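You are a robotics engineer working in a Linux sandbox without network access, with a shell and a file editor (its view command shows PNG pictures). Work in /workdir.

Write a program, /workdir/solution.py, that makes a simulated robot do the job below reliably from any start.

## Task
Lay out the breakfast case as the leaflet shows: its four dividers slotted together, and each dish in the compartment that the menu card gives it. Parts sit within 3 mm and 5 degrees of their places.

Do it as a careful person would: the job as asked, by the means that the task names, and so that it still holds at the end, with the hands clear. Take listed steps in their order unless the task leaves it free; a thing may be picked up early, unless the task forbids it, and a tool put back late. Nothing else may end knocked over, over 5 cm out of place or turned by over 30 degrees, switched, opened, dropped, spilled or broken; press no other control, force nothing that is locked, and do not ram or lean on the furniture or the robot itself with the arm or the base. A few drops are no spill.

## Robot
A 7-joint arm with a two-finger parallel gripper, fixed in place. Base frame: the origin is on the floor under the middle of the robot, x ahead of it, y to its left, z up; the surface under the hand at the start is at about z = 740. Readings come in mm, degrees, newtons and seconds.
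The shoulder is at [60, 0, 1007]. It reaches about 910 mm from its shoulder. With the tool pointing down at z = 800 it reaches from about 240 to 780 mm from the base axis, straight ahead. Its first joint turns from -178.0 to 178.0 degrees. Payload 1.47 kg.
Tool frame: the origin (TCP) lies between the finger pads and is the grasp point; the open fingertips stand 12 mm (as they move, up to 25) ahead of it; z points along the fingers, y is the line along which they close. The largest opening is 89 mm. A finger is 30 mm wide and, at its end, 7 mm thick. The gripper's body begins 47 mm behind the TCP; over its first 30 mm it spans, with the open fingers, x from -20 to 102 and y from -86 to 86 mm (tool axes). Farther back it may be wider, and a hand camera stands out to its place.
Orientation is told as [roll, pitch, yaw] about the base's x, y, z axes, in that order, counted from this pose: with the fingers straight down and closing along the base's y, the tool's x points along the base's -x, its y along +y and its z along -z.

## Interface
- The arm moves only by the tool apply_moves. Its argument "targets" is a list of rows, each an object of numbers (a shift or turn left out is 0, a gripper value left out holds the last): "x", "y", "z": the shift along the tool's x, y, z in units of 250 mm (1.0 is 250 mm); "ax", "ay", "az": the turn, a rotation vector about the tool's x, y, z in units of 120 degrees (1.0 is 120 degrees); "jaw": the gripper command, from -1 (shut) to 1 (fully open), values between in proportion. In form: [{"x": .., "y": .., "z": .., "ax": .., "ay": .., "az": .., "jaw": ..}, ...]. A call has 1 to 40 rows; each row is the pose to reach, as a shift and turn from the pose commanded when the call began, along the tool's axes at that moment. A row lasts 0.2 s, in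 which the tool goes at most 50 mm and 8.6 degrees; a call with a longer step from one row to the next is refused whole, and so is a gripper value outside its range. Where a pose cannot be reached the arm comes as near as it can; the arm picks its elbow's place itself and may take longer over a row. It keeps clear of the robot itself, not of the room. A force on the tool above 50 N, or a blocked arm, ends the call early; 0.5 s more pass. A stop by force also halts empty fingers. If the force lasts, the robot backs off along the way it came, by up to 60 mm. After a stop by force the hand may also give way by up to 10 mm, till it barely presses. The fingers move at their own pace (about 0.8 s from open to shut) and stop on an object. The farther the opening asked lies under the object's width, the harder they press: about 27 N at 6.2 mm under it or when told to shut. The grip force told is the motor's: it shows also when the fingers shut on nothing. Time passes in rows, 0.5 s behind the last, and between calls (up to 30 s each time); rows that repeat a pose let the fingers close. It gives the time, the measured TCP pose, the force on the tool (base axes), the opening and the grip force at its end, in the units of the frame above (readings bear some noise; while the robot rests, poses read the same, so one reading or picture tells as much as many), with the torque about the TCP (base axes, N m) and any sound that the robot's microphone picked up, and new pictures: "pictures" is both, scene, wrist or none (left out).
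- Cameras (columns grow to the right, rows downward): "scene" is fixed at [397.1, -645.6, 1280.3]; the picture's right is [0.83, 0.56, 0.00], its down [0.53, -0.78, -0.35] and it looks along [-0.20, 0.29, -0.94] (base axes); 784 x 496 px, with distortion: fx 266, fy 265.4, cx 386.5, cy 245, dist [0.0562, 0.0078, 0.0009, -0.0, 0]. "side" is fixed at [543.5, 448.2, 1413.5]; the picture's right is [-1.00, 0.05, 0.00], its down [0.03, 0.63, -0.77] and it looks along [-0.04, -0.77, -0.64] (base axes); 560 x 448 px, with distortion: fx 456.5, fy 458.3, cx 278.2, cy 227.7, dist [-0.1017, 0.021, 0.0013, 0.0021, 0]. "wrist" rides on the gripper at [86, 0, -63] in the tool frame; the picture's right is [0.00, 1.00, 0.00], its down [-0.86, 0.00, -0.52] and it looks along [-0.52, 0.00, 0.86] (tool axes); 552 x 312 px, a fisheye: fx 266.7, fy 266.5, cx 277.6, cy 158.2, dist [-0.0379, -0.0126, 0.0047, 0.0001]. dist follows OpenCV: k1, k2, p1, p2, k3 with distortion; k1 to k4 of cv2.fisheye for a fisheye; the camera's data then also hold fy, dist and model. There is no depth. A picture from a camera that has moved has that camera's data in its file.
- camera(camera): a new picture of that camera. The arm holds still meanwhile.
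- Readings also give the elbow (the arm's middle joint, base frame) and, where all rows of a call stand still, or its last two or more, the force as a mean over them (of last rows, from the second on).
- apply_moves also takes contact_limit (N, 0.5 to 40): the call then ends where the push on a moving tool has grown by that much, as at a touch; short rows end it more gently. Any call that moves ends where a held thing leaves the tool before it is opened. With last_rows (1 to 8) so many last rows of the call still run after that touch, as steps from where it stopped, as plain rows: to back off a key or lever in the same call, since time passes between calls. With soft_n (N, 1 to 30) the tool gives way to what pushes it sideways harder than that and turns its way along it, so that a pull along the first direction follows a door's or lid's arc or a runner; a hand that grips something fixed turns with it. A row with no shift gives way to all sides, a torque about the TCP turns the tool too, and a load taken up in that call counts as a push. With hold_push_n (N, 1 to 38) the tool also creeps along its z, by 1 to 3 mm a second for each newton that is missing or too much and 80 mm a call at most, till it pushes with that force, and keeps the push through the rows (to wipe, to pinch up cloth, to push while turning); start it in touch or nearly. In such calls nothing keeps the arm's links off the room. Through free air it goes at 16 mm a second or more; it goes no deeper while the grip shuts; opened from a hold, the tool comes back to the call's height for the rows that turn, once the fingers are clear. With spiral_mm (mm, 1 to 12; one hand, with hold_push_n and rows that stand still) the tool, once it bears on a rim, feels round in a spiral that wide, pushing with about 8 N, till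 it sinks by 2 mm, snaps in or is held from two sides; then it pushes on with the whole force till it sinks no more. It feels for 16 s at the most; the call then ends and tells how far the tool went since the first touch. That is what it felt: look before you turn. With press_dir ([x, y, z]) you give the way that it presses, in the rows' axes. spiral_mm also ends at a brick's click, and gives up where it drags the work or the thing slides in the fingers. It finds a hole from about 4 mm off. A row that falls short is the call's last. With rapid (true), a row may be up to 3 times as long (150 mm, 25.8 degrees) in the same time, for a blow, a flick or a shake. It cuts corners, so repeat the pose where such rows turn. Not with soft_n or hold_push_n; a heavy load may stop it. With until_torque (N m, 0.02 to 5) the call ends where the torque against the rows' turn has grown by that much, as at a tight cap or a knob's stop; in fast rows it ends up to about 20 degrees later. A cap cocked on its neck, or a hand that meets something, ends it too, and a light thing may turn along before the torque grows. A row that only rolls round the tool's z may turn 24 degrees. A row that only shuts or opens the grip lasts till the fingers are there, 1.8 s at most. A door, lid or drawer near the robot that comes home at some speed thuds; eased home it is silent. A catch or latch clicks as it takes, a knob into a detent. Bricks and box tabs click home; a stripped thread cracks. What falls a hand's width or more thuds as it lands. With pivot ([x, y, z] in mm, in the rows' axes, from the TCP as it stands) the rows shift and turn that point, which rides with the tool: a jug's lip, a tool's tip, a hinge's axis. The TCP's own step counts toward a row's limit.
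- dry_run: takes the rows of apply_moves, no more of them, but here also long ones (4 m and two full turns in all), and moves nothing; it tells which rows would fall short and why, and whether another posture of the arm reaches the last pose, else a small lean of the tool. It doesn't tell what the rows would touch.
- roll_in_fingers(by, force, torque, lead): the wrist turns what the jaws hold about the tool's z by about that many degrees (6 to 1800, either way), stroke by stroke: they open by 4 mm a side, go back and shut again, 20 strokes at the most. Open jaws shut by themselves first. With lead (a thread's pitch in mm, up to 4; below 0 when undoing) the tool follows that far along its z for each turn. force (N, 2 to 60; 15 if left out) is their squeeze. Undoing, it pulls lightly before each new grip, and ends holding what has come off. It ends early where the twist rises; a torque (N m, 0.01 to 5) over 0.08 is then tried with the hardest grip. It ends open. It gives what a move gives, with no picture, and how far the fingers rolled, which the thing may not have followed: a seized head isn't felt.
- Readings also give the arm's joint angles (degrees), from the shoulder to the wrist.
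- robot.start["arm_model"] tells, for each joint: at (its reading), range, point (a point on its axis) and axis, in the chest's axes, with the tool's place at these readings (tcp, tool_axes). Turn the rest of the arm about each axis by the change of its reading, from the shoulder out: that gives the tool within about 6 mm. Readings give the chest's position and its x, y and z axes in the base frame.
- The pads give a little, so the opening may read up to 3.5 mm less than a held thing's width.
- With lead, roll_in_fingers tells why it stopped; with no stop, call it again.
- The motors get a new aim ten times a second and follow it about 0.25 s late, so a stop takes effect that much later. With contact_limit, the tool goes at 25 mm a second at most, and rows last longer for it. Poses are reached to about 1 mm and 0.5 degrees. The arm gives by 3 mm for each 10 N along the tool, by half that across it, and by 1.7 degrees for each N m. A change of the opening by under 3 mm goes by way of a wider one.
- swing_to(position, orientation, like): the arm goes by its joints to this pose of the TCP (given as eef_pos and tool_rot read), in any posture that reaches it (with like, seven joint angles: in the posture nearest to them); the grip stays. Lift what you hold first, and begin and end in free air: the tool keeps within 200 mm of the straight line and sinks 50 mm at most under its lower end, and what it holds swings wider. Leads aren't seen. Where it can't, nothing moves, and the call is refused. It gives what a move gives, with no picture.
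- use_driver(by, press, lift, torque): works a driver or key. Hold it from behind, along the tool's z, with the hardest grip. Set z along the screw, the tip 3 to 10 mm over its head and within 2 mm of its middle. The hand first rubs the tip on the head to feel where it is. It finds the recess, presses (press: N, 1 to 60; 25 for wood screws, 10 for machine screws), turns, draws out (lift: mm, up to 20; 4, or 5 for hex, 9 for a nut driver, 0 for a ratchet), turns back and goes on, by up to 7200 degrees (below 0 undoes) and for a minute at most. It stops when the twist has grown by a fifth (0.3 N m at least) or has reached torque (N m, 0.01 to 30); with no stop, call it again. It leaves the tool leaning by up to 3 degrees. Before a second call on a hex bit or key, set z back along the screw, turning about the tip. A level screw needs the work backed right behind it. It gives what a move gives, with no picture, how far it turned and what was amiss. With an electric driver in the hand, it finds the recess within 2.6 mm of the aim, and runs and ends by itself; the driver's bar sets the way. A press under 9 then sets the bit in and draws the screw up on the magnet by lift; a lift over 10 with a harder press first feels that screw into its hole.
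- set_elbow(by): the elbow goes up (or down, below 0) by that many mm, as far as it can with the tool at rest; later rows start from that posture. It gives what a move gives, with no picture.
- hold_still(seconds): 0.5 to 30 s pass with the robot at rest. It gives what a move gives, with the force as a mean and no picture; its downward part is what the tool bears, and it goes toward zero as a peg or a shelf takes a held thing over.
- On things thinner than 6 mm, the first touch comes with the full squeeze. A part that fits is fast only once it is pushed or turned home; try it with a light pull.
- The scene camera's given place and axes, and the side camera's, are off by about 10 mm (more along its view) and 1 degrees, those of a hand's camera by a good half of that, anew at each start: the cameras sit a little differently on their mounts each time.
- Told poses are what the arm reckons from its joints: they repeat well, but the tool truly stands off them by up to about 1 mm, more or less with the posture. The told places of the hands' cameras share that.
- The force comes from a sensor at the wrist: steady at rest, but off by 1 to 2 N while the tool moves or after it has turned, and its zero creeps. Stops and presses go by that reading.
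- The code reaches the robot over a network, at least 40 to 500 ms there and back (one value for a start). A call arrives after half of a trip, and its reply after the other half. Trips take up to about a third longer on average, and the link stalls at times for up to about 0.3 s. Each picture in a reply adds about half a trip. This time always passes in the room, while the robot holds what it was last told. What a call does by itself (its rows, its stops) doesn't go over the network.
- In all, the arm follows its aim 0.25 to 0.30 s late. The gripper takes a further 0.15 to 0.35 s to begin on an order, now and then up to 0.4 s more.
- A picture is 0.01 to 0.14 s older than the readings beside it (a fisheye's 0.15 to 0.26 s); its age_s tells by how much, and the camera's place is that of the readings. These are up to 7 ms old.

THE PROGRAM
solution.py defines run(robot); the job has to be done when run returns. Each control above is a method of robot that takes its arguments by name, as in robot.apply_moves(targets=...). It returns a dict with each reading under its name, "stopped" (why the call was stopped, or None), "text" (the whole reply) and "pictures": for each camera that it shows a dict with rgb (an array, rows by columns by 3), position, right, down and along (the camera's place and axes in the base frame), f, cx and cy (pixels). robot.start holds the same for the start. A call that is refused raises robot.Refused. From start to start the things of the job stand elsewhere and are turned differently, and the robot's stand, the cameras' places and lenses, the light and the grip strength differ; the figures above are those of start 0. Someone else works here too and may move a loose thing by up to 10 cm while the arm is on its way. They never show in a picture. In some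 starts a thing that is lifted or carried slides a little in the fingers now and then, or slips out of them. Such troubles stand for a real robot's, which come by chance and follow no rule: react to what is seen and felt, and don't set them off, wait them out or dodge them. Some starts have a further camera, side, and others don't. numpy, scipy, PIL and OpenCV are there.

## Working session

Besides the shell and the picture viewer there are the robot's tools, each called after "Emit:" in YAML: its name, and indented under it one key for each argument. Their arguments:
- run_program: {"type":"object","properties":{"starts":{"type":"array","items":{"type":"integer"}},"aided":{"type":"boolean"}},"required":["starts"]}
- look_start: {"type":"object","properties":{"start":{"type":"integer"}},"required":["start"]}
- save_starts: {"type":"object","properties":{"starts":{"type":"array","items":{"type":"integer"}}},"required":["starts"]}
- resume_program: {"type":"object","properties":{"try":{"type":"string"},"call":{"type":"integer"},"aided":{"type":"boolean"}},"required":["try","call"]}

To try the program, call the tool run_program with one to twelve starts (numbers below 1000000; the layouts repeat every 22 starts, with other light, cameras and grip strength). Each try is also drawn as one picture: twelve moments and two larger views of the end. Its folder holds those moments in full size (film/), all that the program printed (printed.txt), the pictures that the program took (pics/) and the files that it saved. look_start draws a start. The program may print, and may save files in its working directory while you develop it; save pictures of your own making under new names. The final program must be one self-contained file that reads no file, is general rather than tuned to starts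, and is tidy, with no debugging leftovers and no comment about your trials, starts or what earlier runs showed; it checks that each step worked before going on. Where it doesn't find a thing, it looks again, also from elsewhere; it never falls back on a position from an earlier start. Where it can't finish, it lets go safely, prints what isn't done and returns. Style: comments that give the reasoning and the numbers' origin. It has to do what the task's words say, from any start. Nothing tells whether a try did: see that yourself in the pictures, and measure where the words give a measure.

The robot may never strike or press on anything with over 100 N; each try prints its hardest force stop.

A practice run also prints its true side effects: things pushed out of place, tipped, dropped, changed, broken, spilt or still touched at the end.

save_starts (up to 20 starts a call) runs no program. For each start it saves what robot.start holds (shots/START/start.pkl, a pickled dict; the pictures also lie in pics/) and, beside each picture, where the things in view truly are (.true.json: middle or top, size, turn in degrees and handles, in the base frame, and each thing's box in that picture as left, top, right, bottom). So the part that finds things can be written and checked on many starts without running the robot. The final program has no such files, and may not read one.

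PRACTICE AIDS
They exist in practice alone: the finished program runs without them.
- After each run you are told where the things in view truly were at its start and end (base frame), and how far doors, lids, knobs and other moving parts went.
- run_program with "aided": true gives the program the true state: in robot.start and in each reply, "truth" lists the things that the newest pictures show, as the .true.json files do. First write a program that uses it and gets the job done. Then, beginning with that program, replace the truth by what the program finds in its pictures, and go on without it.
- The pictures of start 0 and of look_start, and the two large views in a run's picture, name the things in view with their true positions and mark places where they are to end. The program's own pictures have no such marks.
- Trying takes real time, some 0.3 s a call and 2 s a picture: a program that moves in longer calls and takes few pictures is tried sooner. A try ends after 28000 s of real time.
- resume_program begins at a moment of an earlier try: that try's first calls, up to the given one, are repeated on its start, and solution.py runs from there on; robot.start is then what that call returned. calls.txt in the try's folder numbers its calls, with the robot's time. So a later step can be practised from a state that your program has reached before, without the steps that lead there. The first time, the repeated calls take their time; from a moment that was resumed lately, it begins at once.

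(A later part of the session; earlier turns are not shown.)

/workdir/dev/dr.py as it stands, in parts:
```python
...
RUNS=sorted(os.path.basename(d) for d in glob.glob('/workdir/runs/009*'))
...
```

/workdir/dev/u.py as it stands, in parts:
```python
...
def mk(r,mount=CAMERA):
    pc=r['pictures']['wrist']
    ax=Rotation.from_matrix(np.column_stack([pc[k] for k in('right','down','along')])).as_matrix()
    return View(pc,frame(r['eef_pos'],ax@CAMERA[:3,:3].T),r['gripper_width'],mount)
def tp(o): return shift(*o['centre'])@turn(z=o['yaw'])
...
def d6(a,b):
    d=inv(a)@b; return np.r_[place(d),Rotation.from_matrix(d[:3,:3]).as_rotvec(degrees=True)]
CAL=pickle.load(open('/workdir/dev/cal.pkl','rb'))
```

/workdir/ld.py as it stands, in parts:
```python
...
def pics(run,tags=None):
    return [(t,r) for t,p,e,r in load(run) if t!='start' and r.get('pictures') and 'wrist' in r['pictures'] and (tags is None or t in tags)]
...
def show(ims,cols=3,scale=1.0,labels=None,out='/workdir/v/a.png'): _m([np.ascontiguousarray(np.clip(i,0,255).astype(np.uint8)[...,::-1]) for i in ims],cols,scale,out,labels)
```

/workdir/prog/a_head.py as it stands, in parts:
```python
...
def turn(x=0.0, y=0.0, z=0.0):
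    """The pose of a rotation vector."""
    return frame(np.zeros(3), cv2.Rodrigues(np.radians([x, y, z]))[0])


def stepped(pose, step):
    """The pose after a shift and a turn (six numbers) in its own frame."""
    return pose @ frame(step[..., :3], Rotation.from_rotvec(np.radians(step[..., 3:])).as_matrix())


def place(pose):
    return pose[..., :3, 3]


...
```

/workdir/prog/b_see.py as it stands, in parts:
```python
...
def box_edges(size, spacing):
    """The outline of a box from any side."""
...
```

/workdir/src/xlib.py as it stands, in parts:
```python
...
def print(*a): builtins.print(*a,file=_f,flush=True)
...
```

```bash
cd /workdir && cat src/xlib.py && cat solution.py | sed -n '/^def run/,$p' && cat dev/u.py ld.py ed.py tr.py
```

```text
import numpy as np, cv2, pickle, os
from scipy.spatial.transform import Rotation as Rot
import builtins,traceback
_f=open('out.txt','w')
def print(*a): builtins.print(*a,file=_f,flush=True)
R0=np.diag([-1.,1.,-1.])
def rpy(r,p,y): return Rot.from_euler('xyz',[r,p,y],degrees=True).as_matrix()@R0
def wrap(a): return (a+180)%360-180
def az(p): return np.degrees(np.arctan2(p[1],p[0]-60))
def ud(a): return np.array([np.cos(np.radians(a)),np.sin(np.radians(a)),0])
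class Arm:
    def __init__(s,robot):
        s.r=robot; s.last=robot.start; s.log=[('start',None,None,robot.start)]
        s.p=np.array(s.last['eef_pos'],float); s.e=np.array(s.last['tool_rot'],float)
    def note(s,tag,p,e,r):
        s.last=r; m=np.array(r['eef_pos']); me=np.array(r['tool_rot'])
        if "on the row's line" in r['text']:
            d=p-s.p; k=(m-s.p)@d/(d@d); s.p=s.p+k*d; s.e=s.e+k*wrap(e-s.e)
        elif r['stopped']: s.p,s.e=m,me
        else: s.p,s.e=p.copy(),e.copy()
        print(tag,'t',r['t'],'cmd',np.round(p,1),'err',(m-p).round(1),wrap(me-e).round(1),'F',r['wrist_force'],'M',r['moment'],'w',r['gripper_width'],r['finger_force'],'q',np.round(r['joint angles']).astype(int).tolist(),r['stopped'] or '')
        s.log.append((tag,p,e,r)); return r
    def swing(s,p,e):
        r=s.r.swing_to(position=[float(x) for x in p],orientation=[float(x) for x in e],like=[float(az(p)),0,0,105,0,75,float(wrap(az(p)+180-e[2]))])
        return s.note('swing',np.array(p),np.array(e),r)
    def go(s,p=None,e=None,jaw=None,step=40,hold=0,pic=None,tag='',**kw):
        p0,e0=s.p,s.e
        p=p0 if p is None else np.array(p,float); e=e0 if e is None else np.array(e,float)
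        t0,t1=wrap(az(p0)+180-e0[2]),wrap(az(p)+180-e[2])
        assert abs(t1)<170,t1
        de=np.array([e[0]-e0[0],e[1]-e0[1],az(p)-az(p0)-(t1-t0)])
        n=int(max(1,np.ceil(np.linalg.norm(p-p0)/step),np.ceil(np.linalg.norm(de)/8.3)))
        Ra=rpy(*e0); rows=[]
        for i in list(range(1,n+1))+[n]*hold:
            a=Ra.T@(p-p0)*i/n/250; b=Rot.from_matrix(Ra.T@rpy(*(e0+de*i/n))).as_rotvec(degrees=True)/120
            row={k:float(v) for k,v in zip(('x','y','z','ax','ay','az'),[*a,*b])}
            if jaw is not None: row['jaw']=float(jaw)
            rows.append(row)
        if pic: kw['pictures']=pic
        r=s.r.apply_moves(targets=rows,**kw)
        s.note(tag,p,e,r)
        assert 'out of reach' not in r['text'], r['text']
        return r
    def snap(s,tag):
        r=dict(s.last); r.update({k:v for k,v in s.r.camera(camera='wrist').items() if k in('pictures','truth')}); s.last=r; s.log.append((tag,s.p,s.e,r))
    def save(s): pickle.dump(s.log,open('log.pkl','wb'))
def run(robot):
    a=Arm(robot)
    try: main(a,robot)
    except Exception: print(traceback.format_exc()); builtins.print('EXC')
    finally: a.save()
def run(robot):
    a=Arm(robot)
    try: main(a,robot)
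    except Exception: print(traceback.format_exc()); builtins.print('EXC')
    finally: a.save()
def main(a,robot):
    def J(w): return w/44.5-1
    def near(name,p): 
        c=[t for t in a.last['truth'] if name in t['name']]
        return min(c,key=lambda t:np.linalg.norm(np.array(t['centre'])-p)) if c else None
    def xy(t): return np.array(t['centre'])*[1,1,0]
    def Z(z): return np.array([0,0,z])
    def rad(p): return np.hypot(p[0]-60,p[1])
    def rel(name,tag):
        t=near(name,a.p)
        if t: print('   REL',tag,name,(rpy(*a.last['tool_rot']).T@(np.array(t['centre'])-a.last['eef_pos'])).round(1),t['centre'],t['yaw'],t['tilt'],t['foot_top_z'],a.last['gripper_width'],a.last['finger_force'],[l for l in a.last['text'].split('\n') if 'sound' in l or 'left' in l])
    def yawfor(y,p): return min([y,y+180],key=lambda y:abs(wrap(az(p)+180-y)))
    p=a.p; s=np.sign(robot.start['joint angles'][6])
    a.swing(p,[0,0,az(p)+180-s*120])
    T={}
    for A in (45,10,-25,-60):
        a.swing(ud(A)*480+[60,0,1100],[0,28,wrap(A+180)]); a.snap('survey')
        for t in a.last['truth']: T[t['name']+(str(np.round(np.array(t['centre'])/5)) if t['name'].endswith('divider') else '')]=t
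    T=list(T.values())
    for A in (-50,-15,20):
        a.swing(ud(A)*520+[60,0,1050],[0,55,wrap(A+180)]); a.snap('boards')
    case=[t for t in T if 'case' in t['name']][0]; c=xy(case)
    dv=sorted([t for t in T if t['name'].endswith('divider')],key=lambda t:(t['name'],rad(t['centre'])))
    ys=sorted([case['yaw']+90*k for k in range(4)],key=lambda y:-wrap(az(c)+180-y))
    for k,y in enumerate([y for y in ys if abs(wrap(az(c)+180-y))<150]):
        if k==0: a.swing(c+[0,0,930]+ud(y+180)*30,[0,0,wrap(y)]); a.snap('case')
        else: a.go(c+[0,0,930]+ud(y+180)*30,[0,0,y],pic='wrist',hold=1,tag='case')
        a.go(c+[0,0,860]+ud(y+180)*30,[0,0,y],pic='wrist',hold=1,tag='case')
    for i,t in enumerate(dv):
        n=t['name']; g=xy(t); y=yawfor(t['yaw'],g); off=24 if i<2 else 12
        if rad(g-ud(y)*30)>708: 
            y+=180
            if rad(g-ud(y)*12)>708 or abs(wrap(az(g)+180-y))>155: continue
        a.go(g+Z(860)-ud(y)*30,[0,0,y],jaw=J(30)); a.swing(a.p,wrap(a.e)); a.snap('rack')
        t=near(n,g+Z(761)); g=xy(t)-ud(y)*off; y=y+(t['yaw']-y+90)%180-90
        a.go(g+Z(810),[0,0,y],jaw=J(24),pic='wrist',tag='racklow')
        a.go(g+Z(784),step=5,contact_limit=5,pic='wrist',tag='pregrip')
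        a.go(jaw=-1,hold=2,tag='grip'); rel(n,'grip')
        a.go(g+Z(850),step=15,tag='lift'); rel(n,'lift')
        for k in (0,1):
            cy=case['yaw']+(0 if i<2 else 90); y=yawfor(cy,c)
            q=xy(case)+ud(cy+90)*(33 if i<2 else 36)*(1 if i%2 else -1)-ud(y)*off
            a.go(q+Z(850 if k==0 else 815),[0,0,y],step=25,pic='wrist',hold=1,tag='over'); rel(n,'over')
            case=near('case',c) or case
        if a.last['gripper_width']>2:
            a.go(q+Z(776),step=1.5,contact_limit=4,tag='insert'); rel(n,'ins')
        a.go(jaw=J(24),hold=2)
        a.go(q+Z(860),pic='wrist',tag='after'); rel(n,'after')
    cy=min([case['yaw'],case['yaw']+180],key=lambda y:abs(wrap(az(c)-90-y)))
    for i,n in enumerate('green orange purple pink blue yellow teal white brown'.split()):
        t=[t for t in T if n in t['name']]
        if not t: continue
        g=xy(t[0]); y=az(g)+90
        q=xy(case)+ud(cy)*72*(1-i%3)+ud(cy+90)*66*(1-i//3)
        if max(rad(g),rad(q))>705: continue
        a.go(g+Z(870),[0,0,y],jaw=J(88)); a.swing(a.p,wrap(a.e)); a.snap('dish')
        g=xy(near(n,g))
        a.go(g+Z(825),[0,0,y],jaw=J(70),pic='wrist',tag='dishlow')
        g=xy(near(n,g)); a.go(g+Z(825))
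        a.go(g+Z(792),step=5,contact_limit=5,pic='wrist',tag='dpregrip')
        a.go(jaw=-1,hold=2,tag='dgrip'); rel(n,'grip')
        a.go(g+Z(860),step=15,tag='lift'); rel(n,'lift')
        for k in (0,1):
            y=min([cy+90*j for j in range(4)],key=lambda y:abs(wrap(az(q)+90-y)))
            q=xy(case)+ud(cy)*72*(1-i%3)+ud(cy+90)*66*(1-i//3)
            a.go(q+Z(860 if k==0 else 830),[0,0,y],step=25,pic='wrist' if k==0 else None,hold=1,tag='dover'); rel(n,'over')
            case=near('case',c) or case
        if a.last['gripper_width']>2:
            a.go(q+Z(790),step=3,contact_limit=3,tag='dinsert'); rel(n,'ins')
        a.go(jaw=J(60),hold=2)
        a.go(q+Z(870),pic='wrist',tag='dafter'); rel(n,'after')
import sys,glob,os,time; sys.path[:0]=['/workdir','/workdir/dev']
exec(''.join(open(f).read() for f in sorted(glob.glob('/workdir/prog/[a-y]_*.py'))))
from dr import *
def mk(r,mount=CAMERA):
    pc=r['pictures']['wrist']
    ax=Rotation.from_matrix(np.column_stack([pc[k] for k in('right','down','along')])).as_matrix()
    return View(pc,frame(r['eef_pos'],ax@CAMERA[:3,:3].T),r['gripper_width'],mount)
def tp(o): return shift(*o['centre'])@turn(z=o['yaw'])
def wpx(v,pose,pts): return v.pixels(apply(inv(v.camera)@pose,pts))
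def d6(a,b):
    d=inv(a)@b; return np.r_[place(d),Rotation.from_matrix(d[:3,:3]).as_rotvec(degrees=True)]
CAL=pickle.load(open('/workdir/dev/cal.pkl','rb'))
import pickle,numpy as np
def load(run):
    L=pickle.load(open(f'/workdir/runs/{run}/log.pkl','rb'))
    C=np.array([[0,-.8559,-.5171],[1,0,0],[0,-.5171,.8559]])
    for t,p,e,r in L:
        pc=(r.get('pictures') or {}).get('wrist')
        if pc: pc['position']=np.array(r['eef_pos'])+np.column_stack([pc[k] for k in('right','down','along')])@C.T@[86,0,-63.4]
    return L
def pics(run,tags=None):
    return [(t,r) for t,p,e,r in load(run) if t!='start' and r.get('pictures') and 'wrist' in r['pictures'] and (tags is None or t in tags)]
from mont import mont as _m
def show(ims,cols=3,scale=1.0,labels=None,out='/workdir/v/a.png'): _m([np.ascontiguousarray(np.clip(i,0,255).astype(np.uint8)[...,::-1]) for i in ims],cols,scale,out,labels)
def sub(f,a,b,n=1):
    f='/workdir/prog/'+f; s=open(f).read(); assert s.count(a)>=1,('missing',a[:60]); assert n!=1 or s.count(a)==1,('many',a[:60]); open(f,'w').write(s.replace(a,b))
def span(f,a,b,new):
    """replace from the start of a up to (not including) b"""
    f='/workdir/prog/'+f; s=open(f).read(); i=s.index(a); j=s.index(b,i+len(a)) if b else len(s); open(f,'w').write(s[:i]+new+s[j:])
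import json,pickle,glob,numpy as np
def truth(s):
    T=[]
    for c in ('scene','side','wrist'):
        try: d=json.load(open(f'/workdir/shots/{s}/pics/000_{c}.true.json'))
        except: continue
        for t in d['things']:
            if not any(u['name']==t['name'] and u['centre']==t['centre'] for u in T): T.append(t)
    return T
if __name__=='__main__':
  for s in range(40):
    d=pickle.load(open(f'shots/{s}/start.pkl','rb'))
    T=truth(s)
    c=[t for t in T if 'case' in t['name']][0]
    dv=sorted([t for t in T if 'divider' in t['name']],key=lambda t:t['centre'][0])
    ds=np.array([t['centre'] for t in T if 'dish' in t['name']])
    r=np.hypot(ds[:,0]-60,ds[:,1])
    D=np.linalg.norm(ds[:,None,:2]-ds[None,:,:2],axis=2)+1e3*np.eye(len(ds))
    print(s,len(T),d['eef_pos'],d['tool_rot'][2],round(d['chest position'][2]),'case',c['centre'],c['size'],c['yaw'],'rack',np.mean([t['centre'] for t in dv],0).round(),dv[0]['yaw'],''.join(t['name'][0] for t in dv),set(t['size'][0] for t in dv),'r',r.min().round(),r.max().round(),'dmin',D.min().round(), set(tuple(t['size']) for t in T if 'dish' in t['name']))
```

```bash
cd /workdir && cat an3.py dev/dr.py dev/s2.py && python3 tr.py | head -22 | cut -c1-200
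```

```text
from tr import *
from scipy.spatial.transform import Rotation as Rot
print({tuple(np.round(pickle.load(open(f'shots/{s}/start.pkl','rb'))['chest position'])) for s in range(40)})
R0=np.diag([-1.,1.,-1.]); S=np.array([60,0,1007.]); U,F=297.7,351.2
unit=lambda v:v/np.linalg.norm(v)
def posture(p,R):
    z=R[:,2]; fl=p-247*z-S; f=unit(fl*[1,1,0])
    for _ in range(10):
        side=unit(f-(f@z)*z); w=fl-76*side; d=np.linalg.norm(w)
        a=np.arcsin(w[2]/d)-np.arccos(np.clip((d*d+F*F-U*U)/(2*d*F),-1,1))
        f=unit(w*[1,1,0])*np.cos(a)+[0,0,np.sin(a)]
    return d
print(posture(np.array([780,0,800.]),R0))
for s in range(22):
    out=[]
    for t in sorted([t for t in truth(s) if t['name'].endswith('divider')],key=lambda t:np.hypot(t['centre'][0]-60,t['centre'][1])):
        best=None
        for y in (t['yaw'],t['yaw']+180):
            u=np.array([np.cos(np.radians(y)),np.sin(np.radians(y)),0])
            for pit in range(0,31,5):
                for rol in range(-16,17,2):
                    for off in (12,-12):
                        R=Rot.from_euler('yxz',[pit,rol,y],degrees=True).as_matrix()@R0
                        p=np.array([*t['centre'][:2],785])-u*off
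                        if max(posture(p,R),posture(p-50*R[:,2],R))<641:
                            c=pit+4*abs(rol)+(off<0)*8
                            if best is None or c<best[0]: best=(c,pit,rol,off)
        out.append((int(np.hypot(t['centre'][0]-60,t['centre'][1])),best and best[1:]))
    if any(o[1]!=(0,0,12) for o in out): print(s,out)
import cv2,numpy as np
def canvas(view,k=2,gain=1.3):
    return cv2.resize(np.clip(view.picture['rgb']*gain,0,255).astype(np.uint8),None,fx=k,fy=k,interpolation=cv2.INTER_CUBIC)
def dots(im,px,col=(0,255,0),k=2,r=1):
    for p in np.reshape(px,(-1,2)):
        if np.abs(p).max()<3000: cv2.circle(im,tuple(np.round(((p+.5)*k-.5)*16).astype(int)),int(r*16),col,-1,cv2.LINE_AA,4)
    return im
import sys; sys.path[:0]=['/workdir','/workdir/dev']
from ld import *
import glob,os,time
RUNS=sorted(os.path.basename(d) for d in glob.glob('/workdir/runs/009*'))
MOUNTS=pickle.load(open('/workdir/dev/mounts.pkl','rb'))
np.set_printoptions(suppress=True,linewidth=200)
def lines(im,view,pts,col=(0,255,0),k=2):
    pts=np.array(pts,float); q=np.concatenate([np.linspace(a,b,12) for a,b in zip(pts[:-1],pts[1:])])
    cv2.polylines(im,[np.round(((view.pixels(q)+.5)*k-.5)*16).astype(np.int32)],False,col,1,cv2.LINE_AA,4)
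def boxlines(im,view,pose,size,col=(0,255,0),k=2):
    h=np.array(size)/2; f=lambda p:np.array(p)*h@pose[:3,:3].T+pose[:3,3]
    for z in(-1,1): lines(im,view,f([(-1,-1,z),(1,-1,z),(1,1,z),(-1,1,z),(-1,-1,z)]),col,k)
    for x in(-1,1):
        for y in(-1,1): lines(im,view,f([(x,y,-1),(x,y,1)]),col,k)
from u import *
ims=[];lab=[]
def crop(S,p,l):
    v=min(S,key=lambda v:apart(v.camera,p)); c=wpx(v,p,np.zeros((1,3)))[0]
    ims.append(cv2.getRectSubPix(v.picture['rgb'],(70,70),(float(c[0]),float(c[1])))*1.3); lab.append(l)
for R in RUNS:
    m,case=CAL[R]; P=pics(R,['survey','boards']); S=[mk(r,m) for t,r in P]
    T={o['name']:o for t,r in pics(R)[::-1] for o in r['truth']}; out=[]; t0=time.time(); obs=[(case,CASE)]
    free=lambda s,g: s[np.min([gap(place(s),*o) for o in obs],0)>g]
    for n,pr,z,lim,sp in (('leaflet',LEAFLET_PROBES,740,[20,20,0,0,0,10],24),('divider holder',holder_probes(range(4)),748,[14,14,0,0,0,10],18),('menu card',CARD_PROBES,740,[14,14,0,0,0,12],16)):
        seeds=free(seeds_around([450,-150],700,sp,z,range(0,360,15)),30)
        if n!='divider holder': seeds=seeds[np.sum(seeds[:,:3,1]*unit(place(seeds)*[1,1,0]),1)>.5]
        p,q=search(S,seeds,pr,np.array(lim)*.6); o=T[n]; tr=tp(o)
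        if z==740: tr=tr@shift(0,-o['size'][1]/2,-o['size'][2]/2); obs.append(board_block(p,*(LEAFLET if n=='leaflet' else CARD)))
        else: obs.append((p,HOLDER))
        out.append('%s %s %.2f'%(n[:4],d6(tr,p)[[0,1,5]].round(),q))
        if n=='menu card': menu=read_menu(S,p)
    t1=time.time(); print(R[-2:],' '.join(out),menu[0]==list(FOOD),round(menu[1],2),round(t1-t0)); out=[]
    for c in FOOD:
        seeds=free(seeds_around([350,-100],620,12,762.5),15)
        p,q=search(S,seeds,dish_probes(c),[5,5,0,0,0,0]); tr=tp(T[c+' dish'])
        p2,q2=search(S,seeds[apart(seeds,tr)>50],dish_probes(c),[5,5,0,0,0,0])
        if q-q2<.15: crop(S,tr,R[-2:]+c+'%.2f'%q); crop(S,p2,'F%.2f'%q2)
        F=lambda p:max(fit([v],p,DISH_EDGES,[3,3,0,0,0,0],(3,2))[1] for v in S); out.append('%s %.0f %.2f/%.2f(%.1f/%.1f)'%(c[:2],apart(p,tr),q,q2,F(p),F(p2)))
    print('   ',' '.join(out).replace('0.','.'))
show(ims,8,2.5,lab)
0 14 [167.4, -444.4, 993.1] -0.1 1007 case [590.0, -328.0, 755.0] [222.0, 204.0, 30.0] -135.0 rack [701. -97. 761.] -147.0 llss {209.0, 190.0} r 399.0 740.0 dmin 100.0 {(52.0, 52.0, 45.0)}
1 14 [402.3, 35.7, 1053.1] 0.0 1007 case [527.0, 117.0, 755.0] [222.0, 204.0, 30.0] -5.0 rack [476. 368. 761.] -101.0 llss {209.0, 190.0} r 303.0 687.0 dmin 81.0 {(52.0, 52.0, 45.0)}
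2 15 [451.7, -259.8, 1066.0] 0.1 1007 case [508.0, 78.0, 755.0] [222.0, 204.0, 30.0] -76.0 rack [604. 348. 761.] -78.0 llss {209.0, 190.0} r 264.0 709.0 dmin 94.0 {(52.0, 52.0, 45.0)}
3 15 [399.3, 234.2, 1068.0] 0.0 1007 case [626.0, 94.0, 755.0] [222.0, 204.0, 30.0] -89.0 rack [589. 373. 758.] -111.0 lldss {120.0, 209.0, 190.0} r 265.0 678.0 dmin 89.0 {(52.0, 52.0, 45.0)}
4 14 [364.8, 13.4, 1089.1] 0.0 1007 case [634.0, 109.0, 755.0] [222.0, 204.0, 30.0] -88.0 rack [654. 420. 761.] -74.0 llss {209.0, 190.0} r 332.0 604.0 dmin 87.0 {(52.0, 52.0, 45.0)}
5 14 [271.7, 394.2, 1041.4] 0.0 1007 case [620.0, 235.0, 755.0] [222.0, 204.0, 30.0] 178.0 rack [607. 506. 761.] -91.0 llss {209.0, 190.0} r 298.0 663.0 dmin 97.0 {(52.0, 52.0, 45.0)}
6 15 [263.4, 350.5, 1015.8] 0.0 1007 case [441.0, 127.0, 755.0] [222.0, 204.0, 30.0] -82.0 rack [589. 434. 758.] -115.0 lldss {120.0, 209.0, 190.0} r 291.0 687.0 dmin 89.0 {(52.0, 52.0, 45.0)}
7 14 [237.0, 270.6, 982.8] -0.1 1007 case [612.0, 241.0, 755.0] [222.0, 204.0, 30.0] -86.0 rack [580. 514. 761.] -115.0 llss {209.0, 190.0} r 241.0 660.0 dmin 98.0 {(52.0, 52.0, 45.0)}
8 14 [331.2, 147.6, 1049.2] 0.0 1007 case [505.0, 66.0, 755.0] [222.0, 204.0, 30.0] 93.0 rack [648. 330. 761.] -85.0 llss {209.0, 190.0} r 460.0 726.0 dmin 103.0 {(52.0, 52.0, 45.0)}
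9 15 [489.1, 33.6, 999.5] 0.0 1007 case [572.0, -394.0, 755.0] [222.0, 204.0, 30.0] -137.0 rack [ 753. -209.  758.] -167.0 lldss {120.0, 209.0, 190.0} r 367.0 740.0 dmin 83.0 {(52.0, 52.0, 45.0)}
10 14 [391.4, -16.2, 1052.0] 0.0 1007 case [626.0, 84.0, 755.0] [222.0, 204.0, 30.0] -82.0 rack [525. 366. 761.] -91.0 llss {209.0, 190.0} r 330.0 742.0 dmin 85.0 {(52.0, 52.0, 45.0)}
11 14 [460.4, -48.5, 1031.8] 0.1 1007 case [570.0, 56.0, 755.0] [222.0, 204.0, 30.0] 179.0 rack [667. 295. 761.] -113.0 llss {209.0, 190.0} r 426.0 761.0 dmin 87.0 {(52.0, 52.0, 45.0)}
12 15 [456.6, 276.7, 1018.9] 0.0 1007 case [617.0, 139.0, 755.0] [222.0, 204.0, 30.0] 11.0 rack [577. 396. 758.] -92.0 lldss {120.0, 209.0, 190.0} r 308.0 681.0 dmin 84.0 {(52.0, 52.0, 45.0)}
13 15 [254.6, 283.1, 1018.9] 0.0 1007 case [622.0, 131.0, 755.0] [222.0, 204.0, 30.0] 95.0 rack [517. 361. 758.] -90.0 lldss {120.0, 209.0, 190.0} r 315.0 658.0 dmin 83.0 {(52.0, 52.0, 45.0)}
14 16 [442.8, 133.6, 985.1] 0.1 1007 case [628.0, 119.0, 755.0] [222.0, 204.0, 30.0] -1.0 rack [552. 411. 758.] -67.0 lldss {120.0, 209.0, 190.0} r 254.0 680.0 dmin 97.0 {(52.0, 52.0, 45.0)}
15 15 [413.9, 94.9, 1079.2] 0.1 1007 case [597.0, 116.0, 755.0] [222.0, 204.0, 30.0] -84.0 rack [465. 386. 758.] -71.0 lldss {120.0, 209.0, 190.0} r 363.0 693.0 dmin 95.0 {(52.0, 52.0, 45.0)}
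16 15 [427.5, -178.1, 1073.9] 0.0 1007 case [538.0, -415.0, 755.0] [222.0, 204.0, 30.0] -117.0 rack [ 705. -187.  758.] -129.0 lldss {120.0, 209.0, 190.0} r 415.0 741.0 dmin 87.0 {(52.0, 52.0, 45.0)}
17 15 [403.2, 350.6, 1031.2] 0.0 1007 case [590.0, 270.0, 755.0] [222.0, 204.0, 30.0] -90.0 rack [542. 542. 758.] -62.0 lldss {120.0, 209.0, 190.0} r 317.0 652.0 dmin 98.0 {(52.0, 52.0, 45.0)}
18 14 [106.3, -493.8, 1009.6] -0.1 1007 case [596.0, -385.0, 755.0] [222.0, 204.0, 30.0] -135.0 rack [ 694. -127.  761.] -151.0 llss {209.0, 190.0} r 374.0 821.0 dmin 88.0 {(52.0, 52.0, 45.0)}
19 15 [367.0, 387.7, 1089.1] 0.0 1007 case [541.0, 115.0, 755.0] [222.0, 204.0, 30.0] -96.0 rack [548. 365. 758.] -92.0 lldss {120.0, 209.0, 190.0} r 320.0 699.0 dmin 109.0 {(52.0, 52.0, 45.0)}
20 14 [264.5, 288.5, 1070.6] 0.0 1007 case [628.0, 122.0, 755.0] [222.0, 204.0, 30.0] -93.0 rack [633. 424. 761.] -106.0 llss {209.0, 190.0} r 371.0 687.0 dmin 98.0 {(52.0, 52.0, 45.0)}
21 15 [349.0, 350.0, 1021.9] 0.1 1007 case [438.0, 96.0, 755.0] [222.0, 204.0, 30.0] 7.0 rack [509. 442. 758.] -123.0 lldss {120.0, 209.0, 190.0} r 309.0 681.0 dmin 97.0 {(52.0, 52.0, 45.0)}
```

View /workdir/start0/pics/000_side.png

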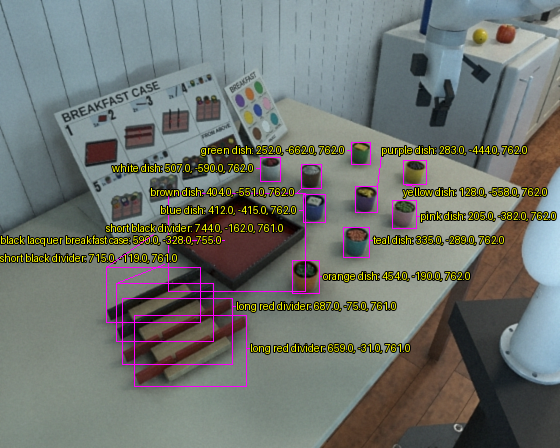

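View /workdir/start0/pics/000_scene.png

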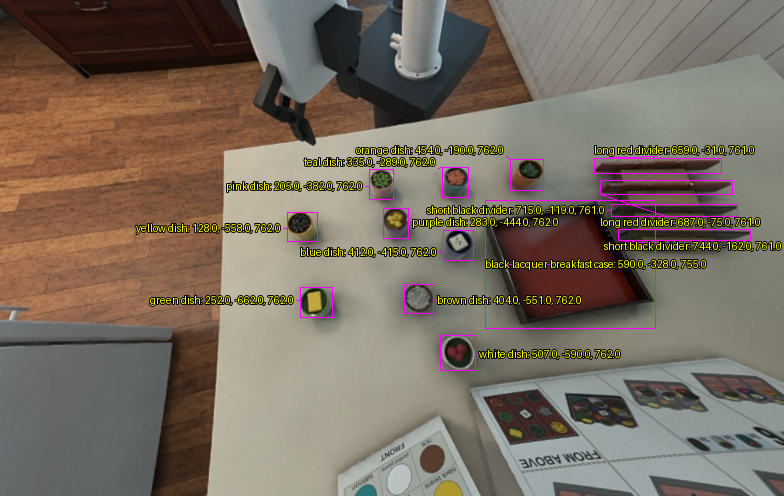

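```bash
cd /workdir && cat > dev/s3.py <<'E'
from u import *
R=RUNS[int(sys.argv[1])]; tags=sys.argv[2].split(','); P=pics(R,tags)[int(sys.argv[3]):int(sys.argv[4])]
show([r['pictures']['wrist']['rgb']*1.3 for t,r in P],3,1.0,[t for t,r in P])
E
python3 dev/s3.py 0 rack,racklow,pregrip,over,after 0 24
```

```text
(no output)
```

View /workdir/v/a.png

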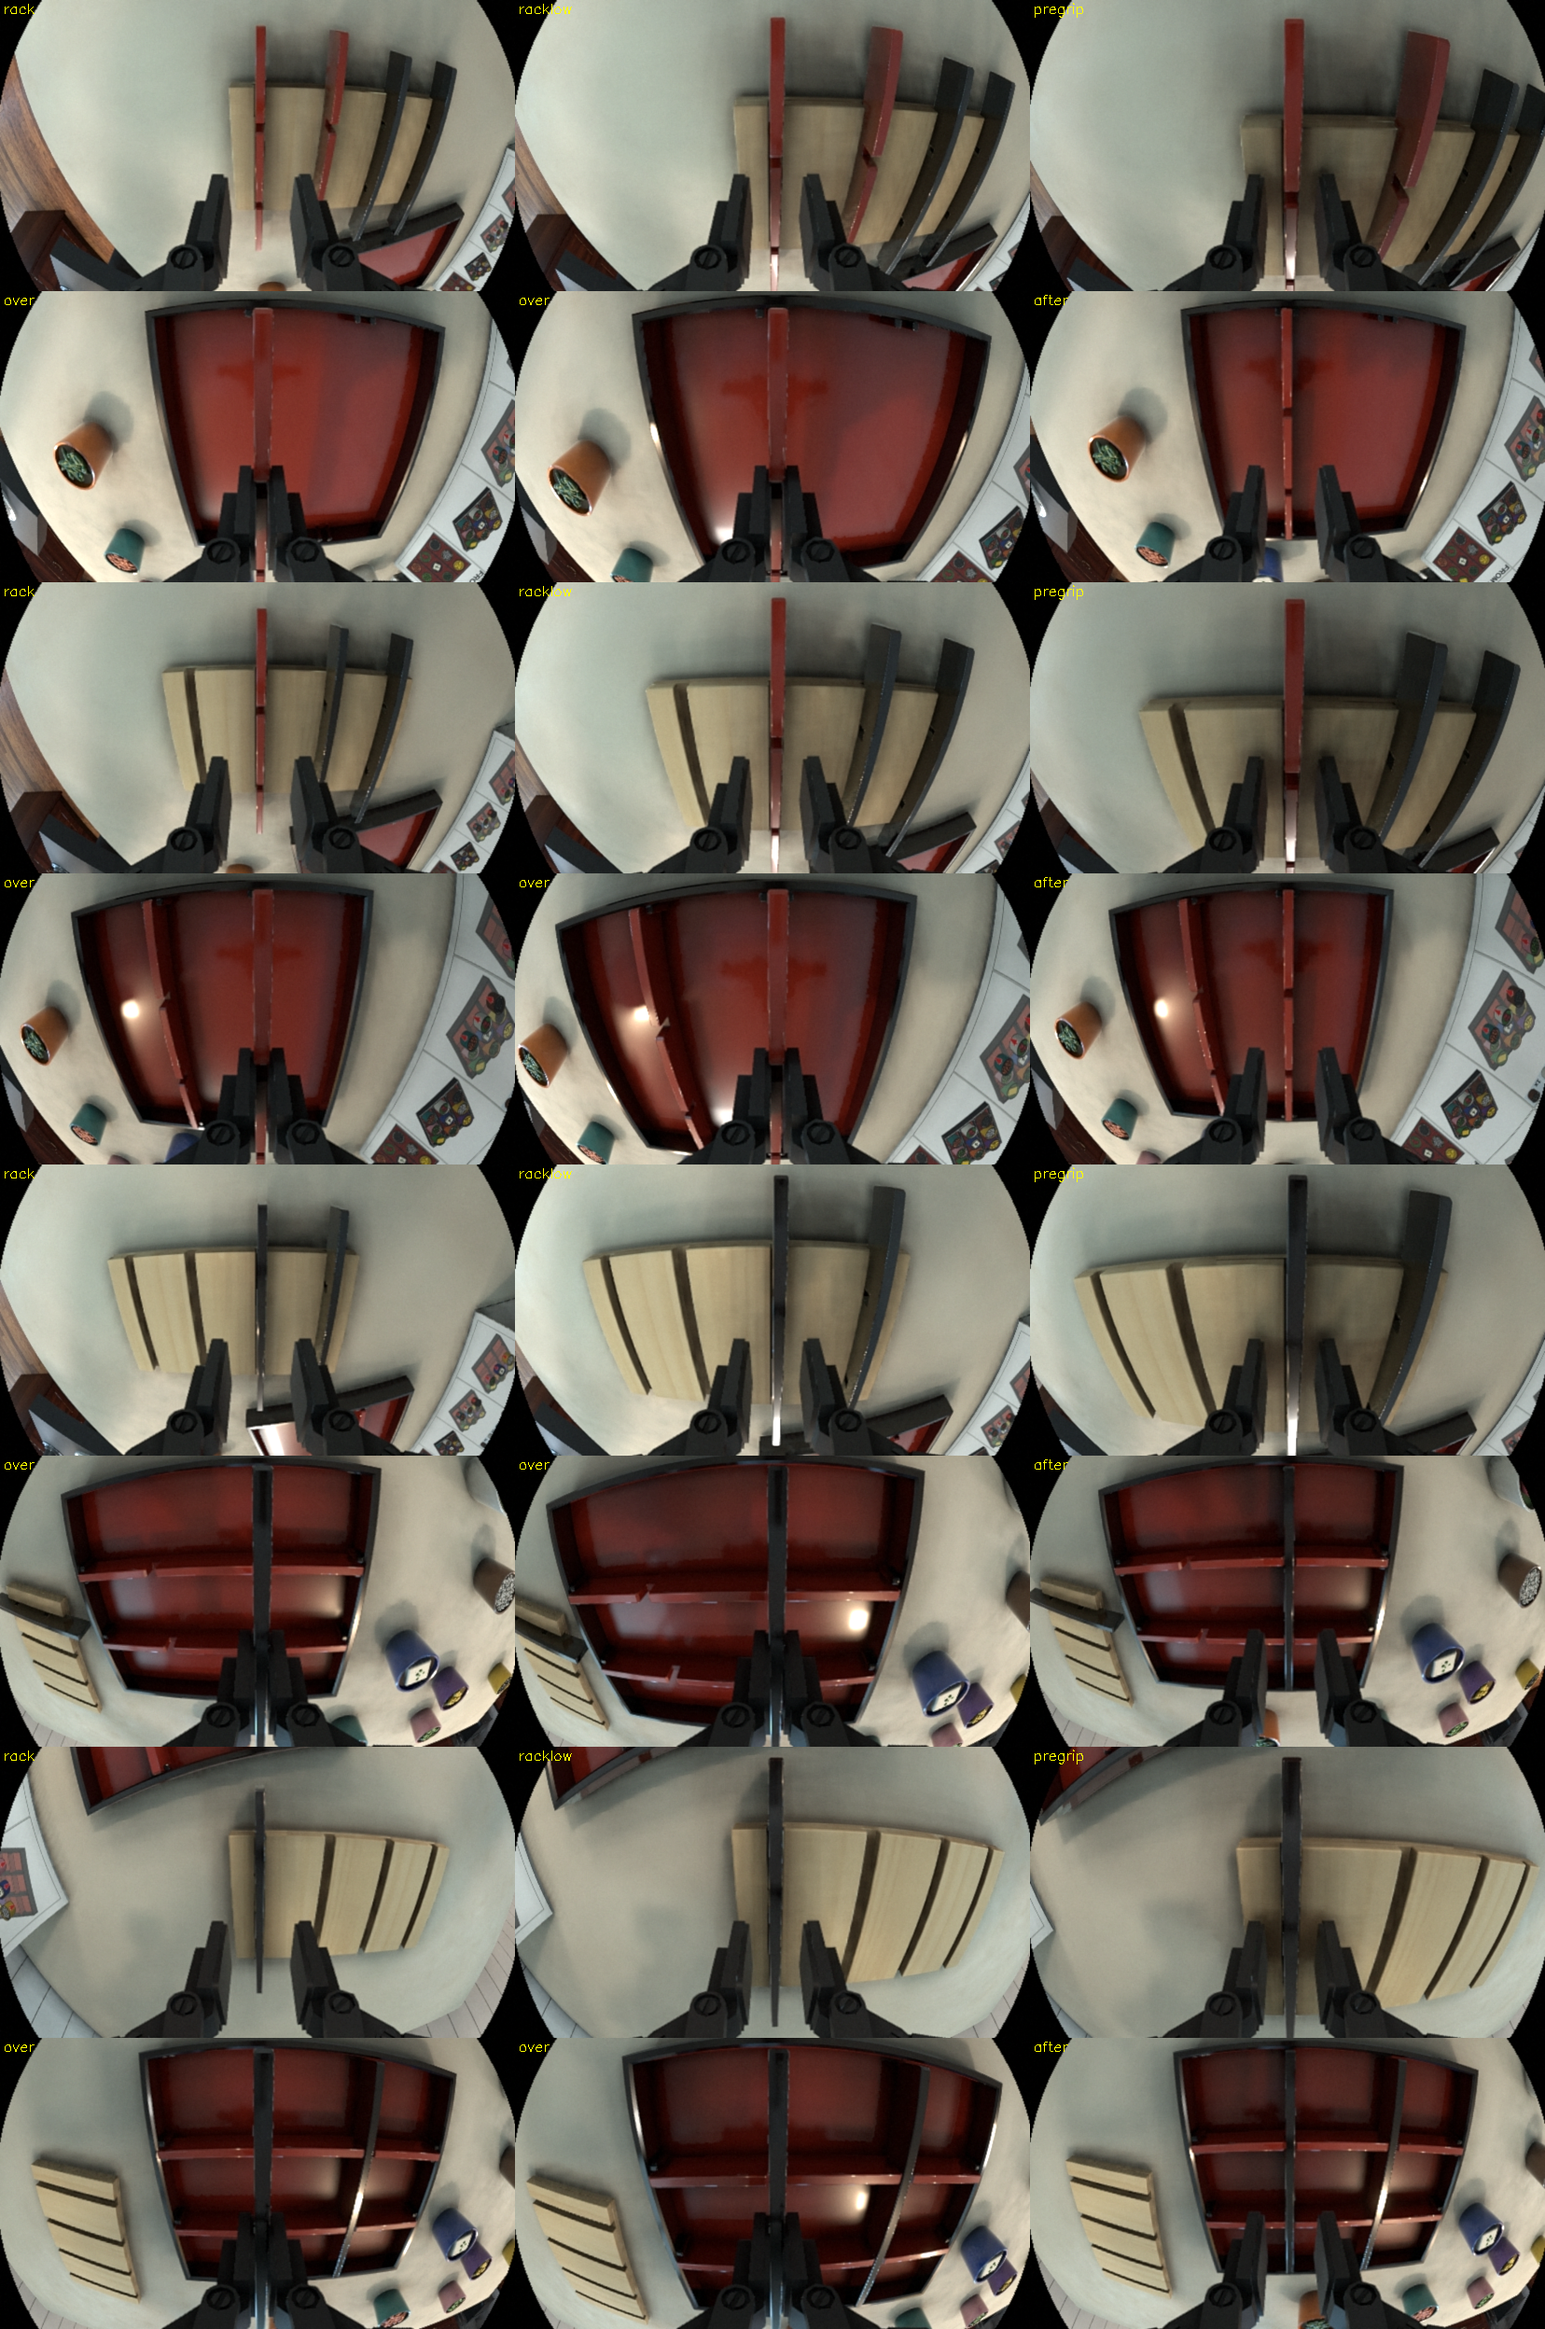

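```bash
cd /workdir && cat > dev/s4.py <<'E'
from u import *
rnd=np.random.default_rng(1)
def nearest(r,name):
    c=[o for o in r['truth'] if o['name'].endswith(name)]
    return min(c,key=lambda o:norm(np.array(o['centre'])[:2]-r['eef_pos'][:2])) if c else None
for tag in ('rack','racklow','pregrip'):
    E=[]
    for R in RUNS:
        m,case=CAL[R]
        for t,r in pics(R,[tag]):
            o=nearest(r,'divider'); size=DIVIDER['red' if 'red' in o['name'] else 'black']; v=mk(r,m)
            tr=tp(o)
            if tr[:3,0]@v.tool[:3,0]<0: tr=tr@turn(z=180)
            p,q=fit([v],stepped(tr,rnd.normal(size=6)*[1.5,1,0,0,0,.5]),box_edges(size,3),[5,3,0,0,0,2])
            E.append([*d6(tr,p)[[0,1,2,5]],q])
    E=np.array(E); print(tag,len(E),'mean',E.mean(0).round(2),'sd',E.std(0).round(2),'min',E.min(0).round(2),'max',E.max(0).round(2))
for tag in ('dish','dishlow','dpregrip','dover','dafter'):
    E=[];N=[]
    for R in RUNS:
        m,case=CAL[R]
        for t,r in pics(R,[tag]):
            o=nearest(r,'dish'); v=mk(r,m); tr=tp(o)
            tr[2,3]=np.mean(o['foot_top_z'])
            if norm((place(tr)-place(v.tool))[:2])>15: continue
            p,q=fit([v],stepped(tr,rnd.normal(size=6)*[1,1,0,0,0,0]),DISH_EDGES,[4,4,0,0,0,0],(4,3,2))
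            E.append([*(v.tool[:3,:3].T@(place(p)-place(tr)))[:2],q]); N.append(o['name'][:3])
    E=np.array(E); print(tag,len(E),'mean',E.mean(0).round(2),'sd',E.std(0).round(2),'min',E.min(0).round(2),'max',E.max(0).round(2),{n:E[np.array(N)==n,2].mean().round(2).item() for n in set(N)})
print(o)
E
python3 dev/s4.py; python3 dev/s3.py 1 dishlow,dpregrip,dover 0 18
```

```text
rack 42 mean [-1.77  0.09  0.   -0.14  0.53] sd [1.37 0.76 0.   0.5  0.14] min [-3.96 -2.65  0.   -1.91  0.22] max [4.17 1.55 0.   0.98 0.82]
racklow 42 mean [-0.42  0.41  0.   -0.29  0.45] sd [1.35 0.79 0.   0.54 0.08] min [-3.44 -0.81  0.   -1.51  0.31] max [2.87 3.32 0.   0.75 0.69]
pregrip 42 mean [-0.71  0.04  0.   -0.14  0.37] sd [1.56 1.09 0.   0.78 0.08] min [-5.35 -3.82  0.   -1.37  0.21] max [3.9  2.6  0.   2.26 0.52]
dish 90 mean [-0.73  0.1   0.81] sd [0.79 0.88 0.22] min [-3.93 -3.06  0.32] max [1.45 2.69 1.  ] {'whi': 1.0, 'gre': 0.85, 'pur': 0.63, 'tea': 0.76, 'yel': 1.0, 'ora': 0.99, 'pin': 0.99, 'blu': 0.76, 'bro': 0.37}
dishlow 88 mean [-0.49 -0.15  0.75] sd [0.83 1.12 0.26] min [-2.41 -3.19  0.17] max [1.89 2.98 1.  ] {'whi': 1.0, 'gre': 0.71, 'pur': 0.65, 'tea': 0.61, 'yel': 0.96, 'ora': 0.94, 'pin': 0.92, 'blu': 0.73, 'bro': 0.31}
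dpregrip 89 mean [-0.72  0.14  0.64] sd [1.02 1.12 0.29] min [-3.05 -3.13  0.11] max [3.44 2.69 1.  ] {'whi': 0.99, 'gre': 0.58, 'pur': 0.47, 'tea': 0.72, 'yel': 0.59, 'ora': 0.83, 'pin': 0.86, 'blu': 0.5, 'bro': 0.29}
dover 85 mean [-1.1   0.15  0.66] sd [1.   0.91 0.25] min [-2.71 -3.04  0.07] max [5.39 3.48 1.  ] {'whi': 0.86, 'gre': 0.7, 'pur': 0.54, 'tea': 0.75, 'yel': 0.77, 'ora': 0.68, 'pin': 0.83, 'blu': 0.5, 'bro': 0.32}
dafter 86 mean [-0.85  0.61  0.85] sd [0.9  1.26 0.23] min [-2.95 -2.99  0.07] max [2.41 3.01 1.  ] {'whi': 1.0, 'gre': 0.83, 'pur': 0.74, 'tea': 0.99, 'yel': 0.89, 'ora': 0.77, 'pin': 0.99, 'blu': 0.98, 'bro': 0.53}
{'name': 'brown dish', 'centre': [375.0, 21.0, 770.0], 'size': [52.0, 52.0, 45.0], 'yaw': 136.0, 'tilt': 0, 'foot_top_z': [748.0, 793.0]}
```

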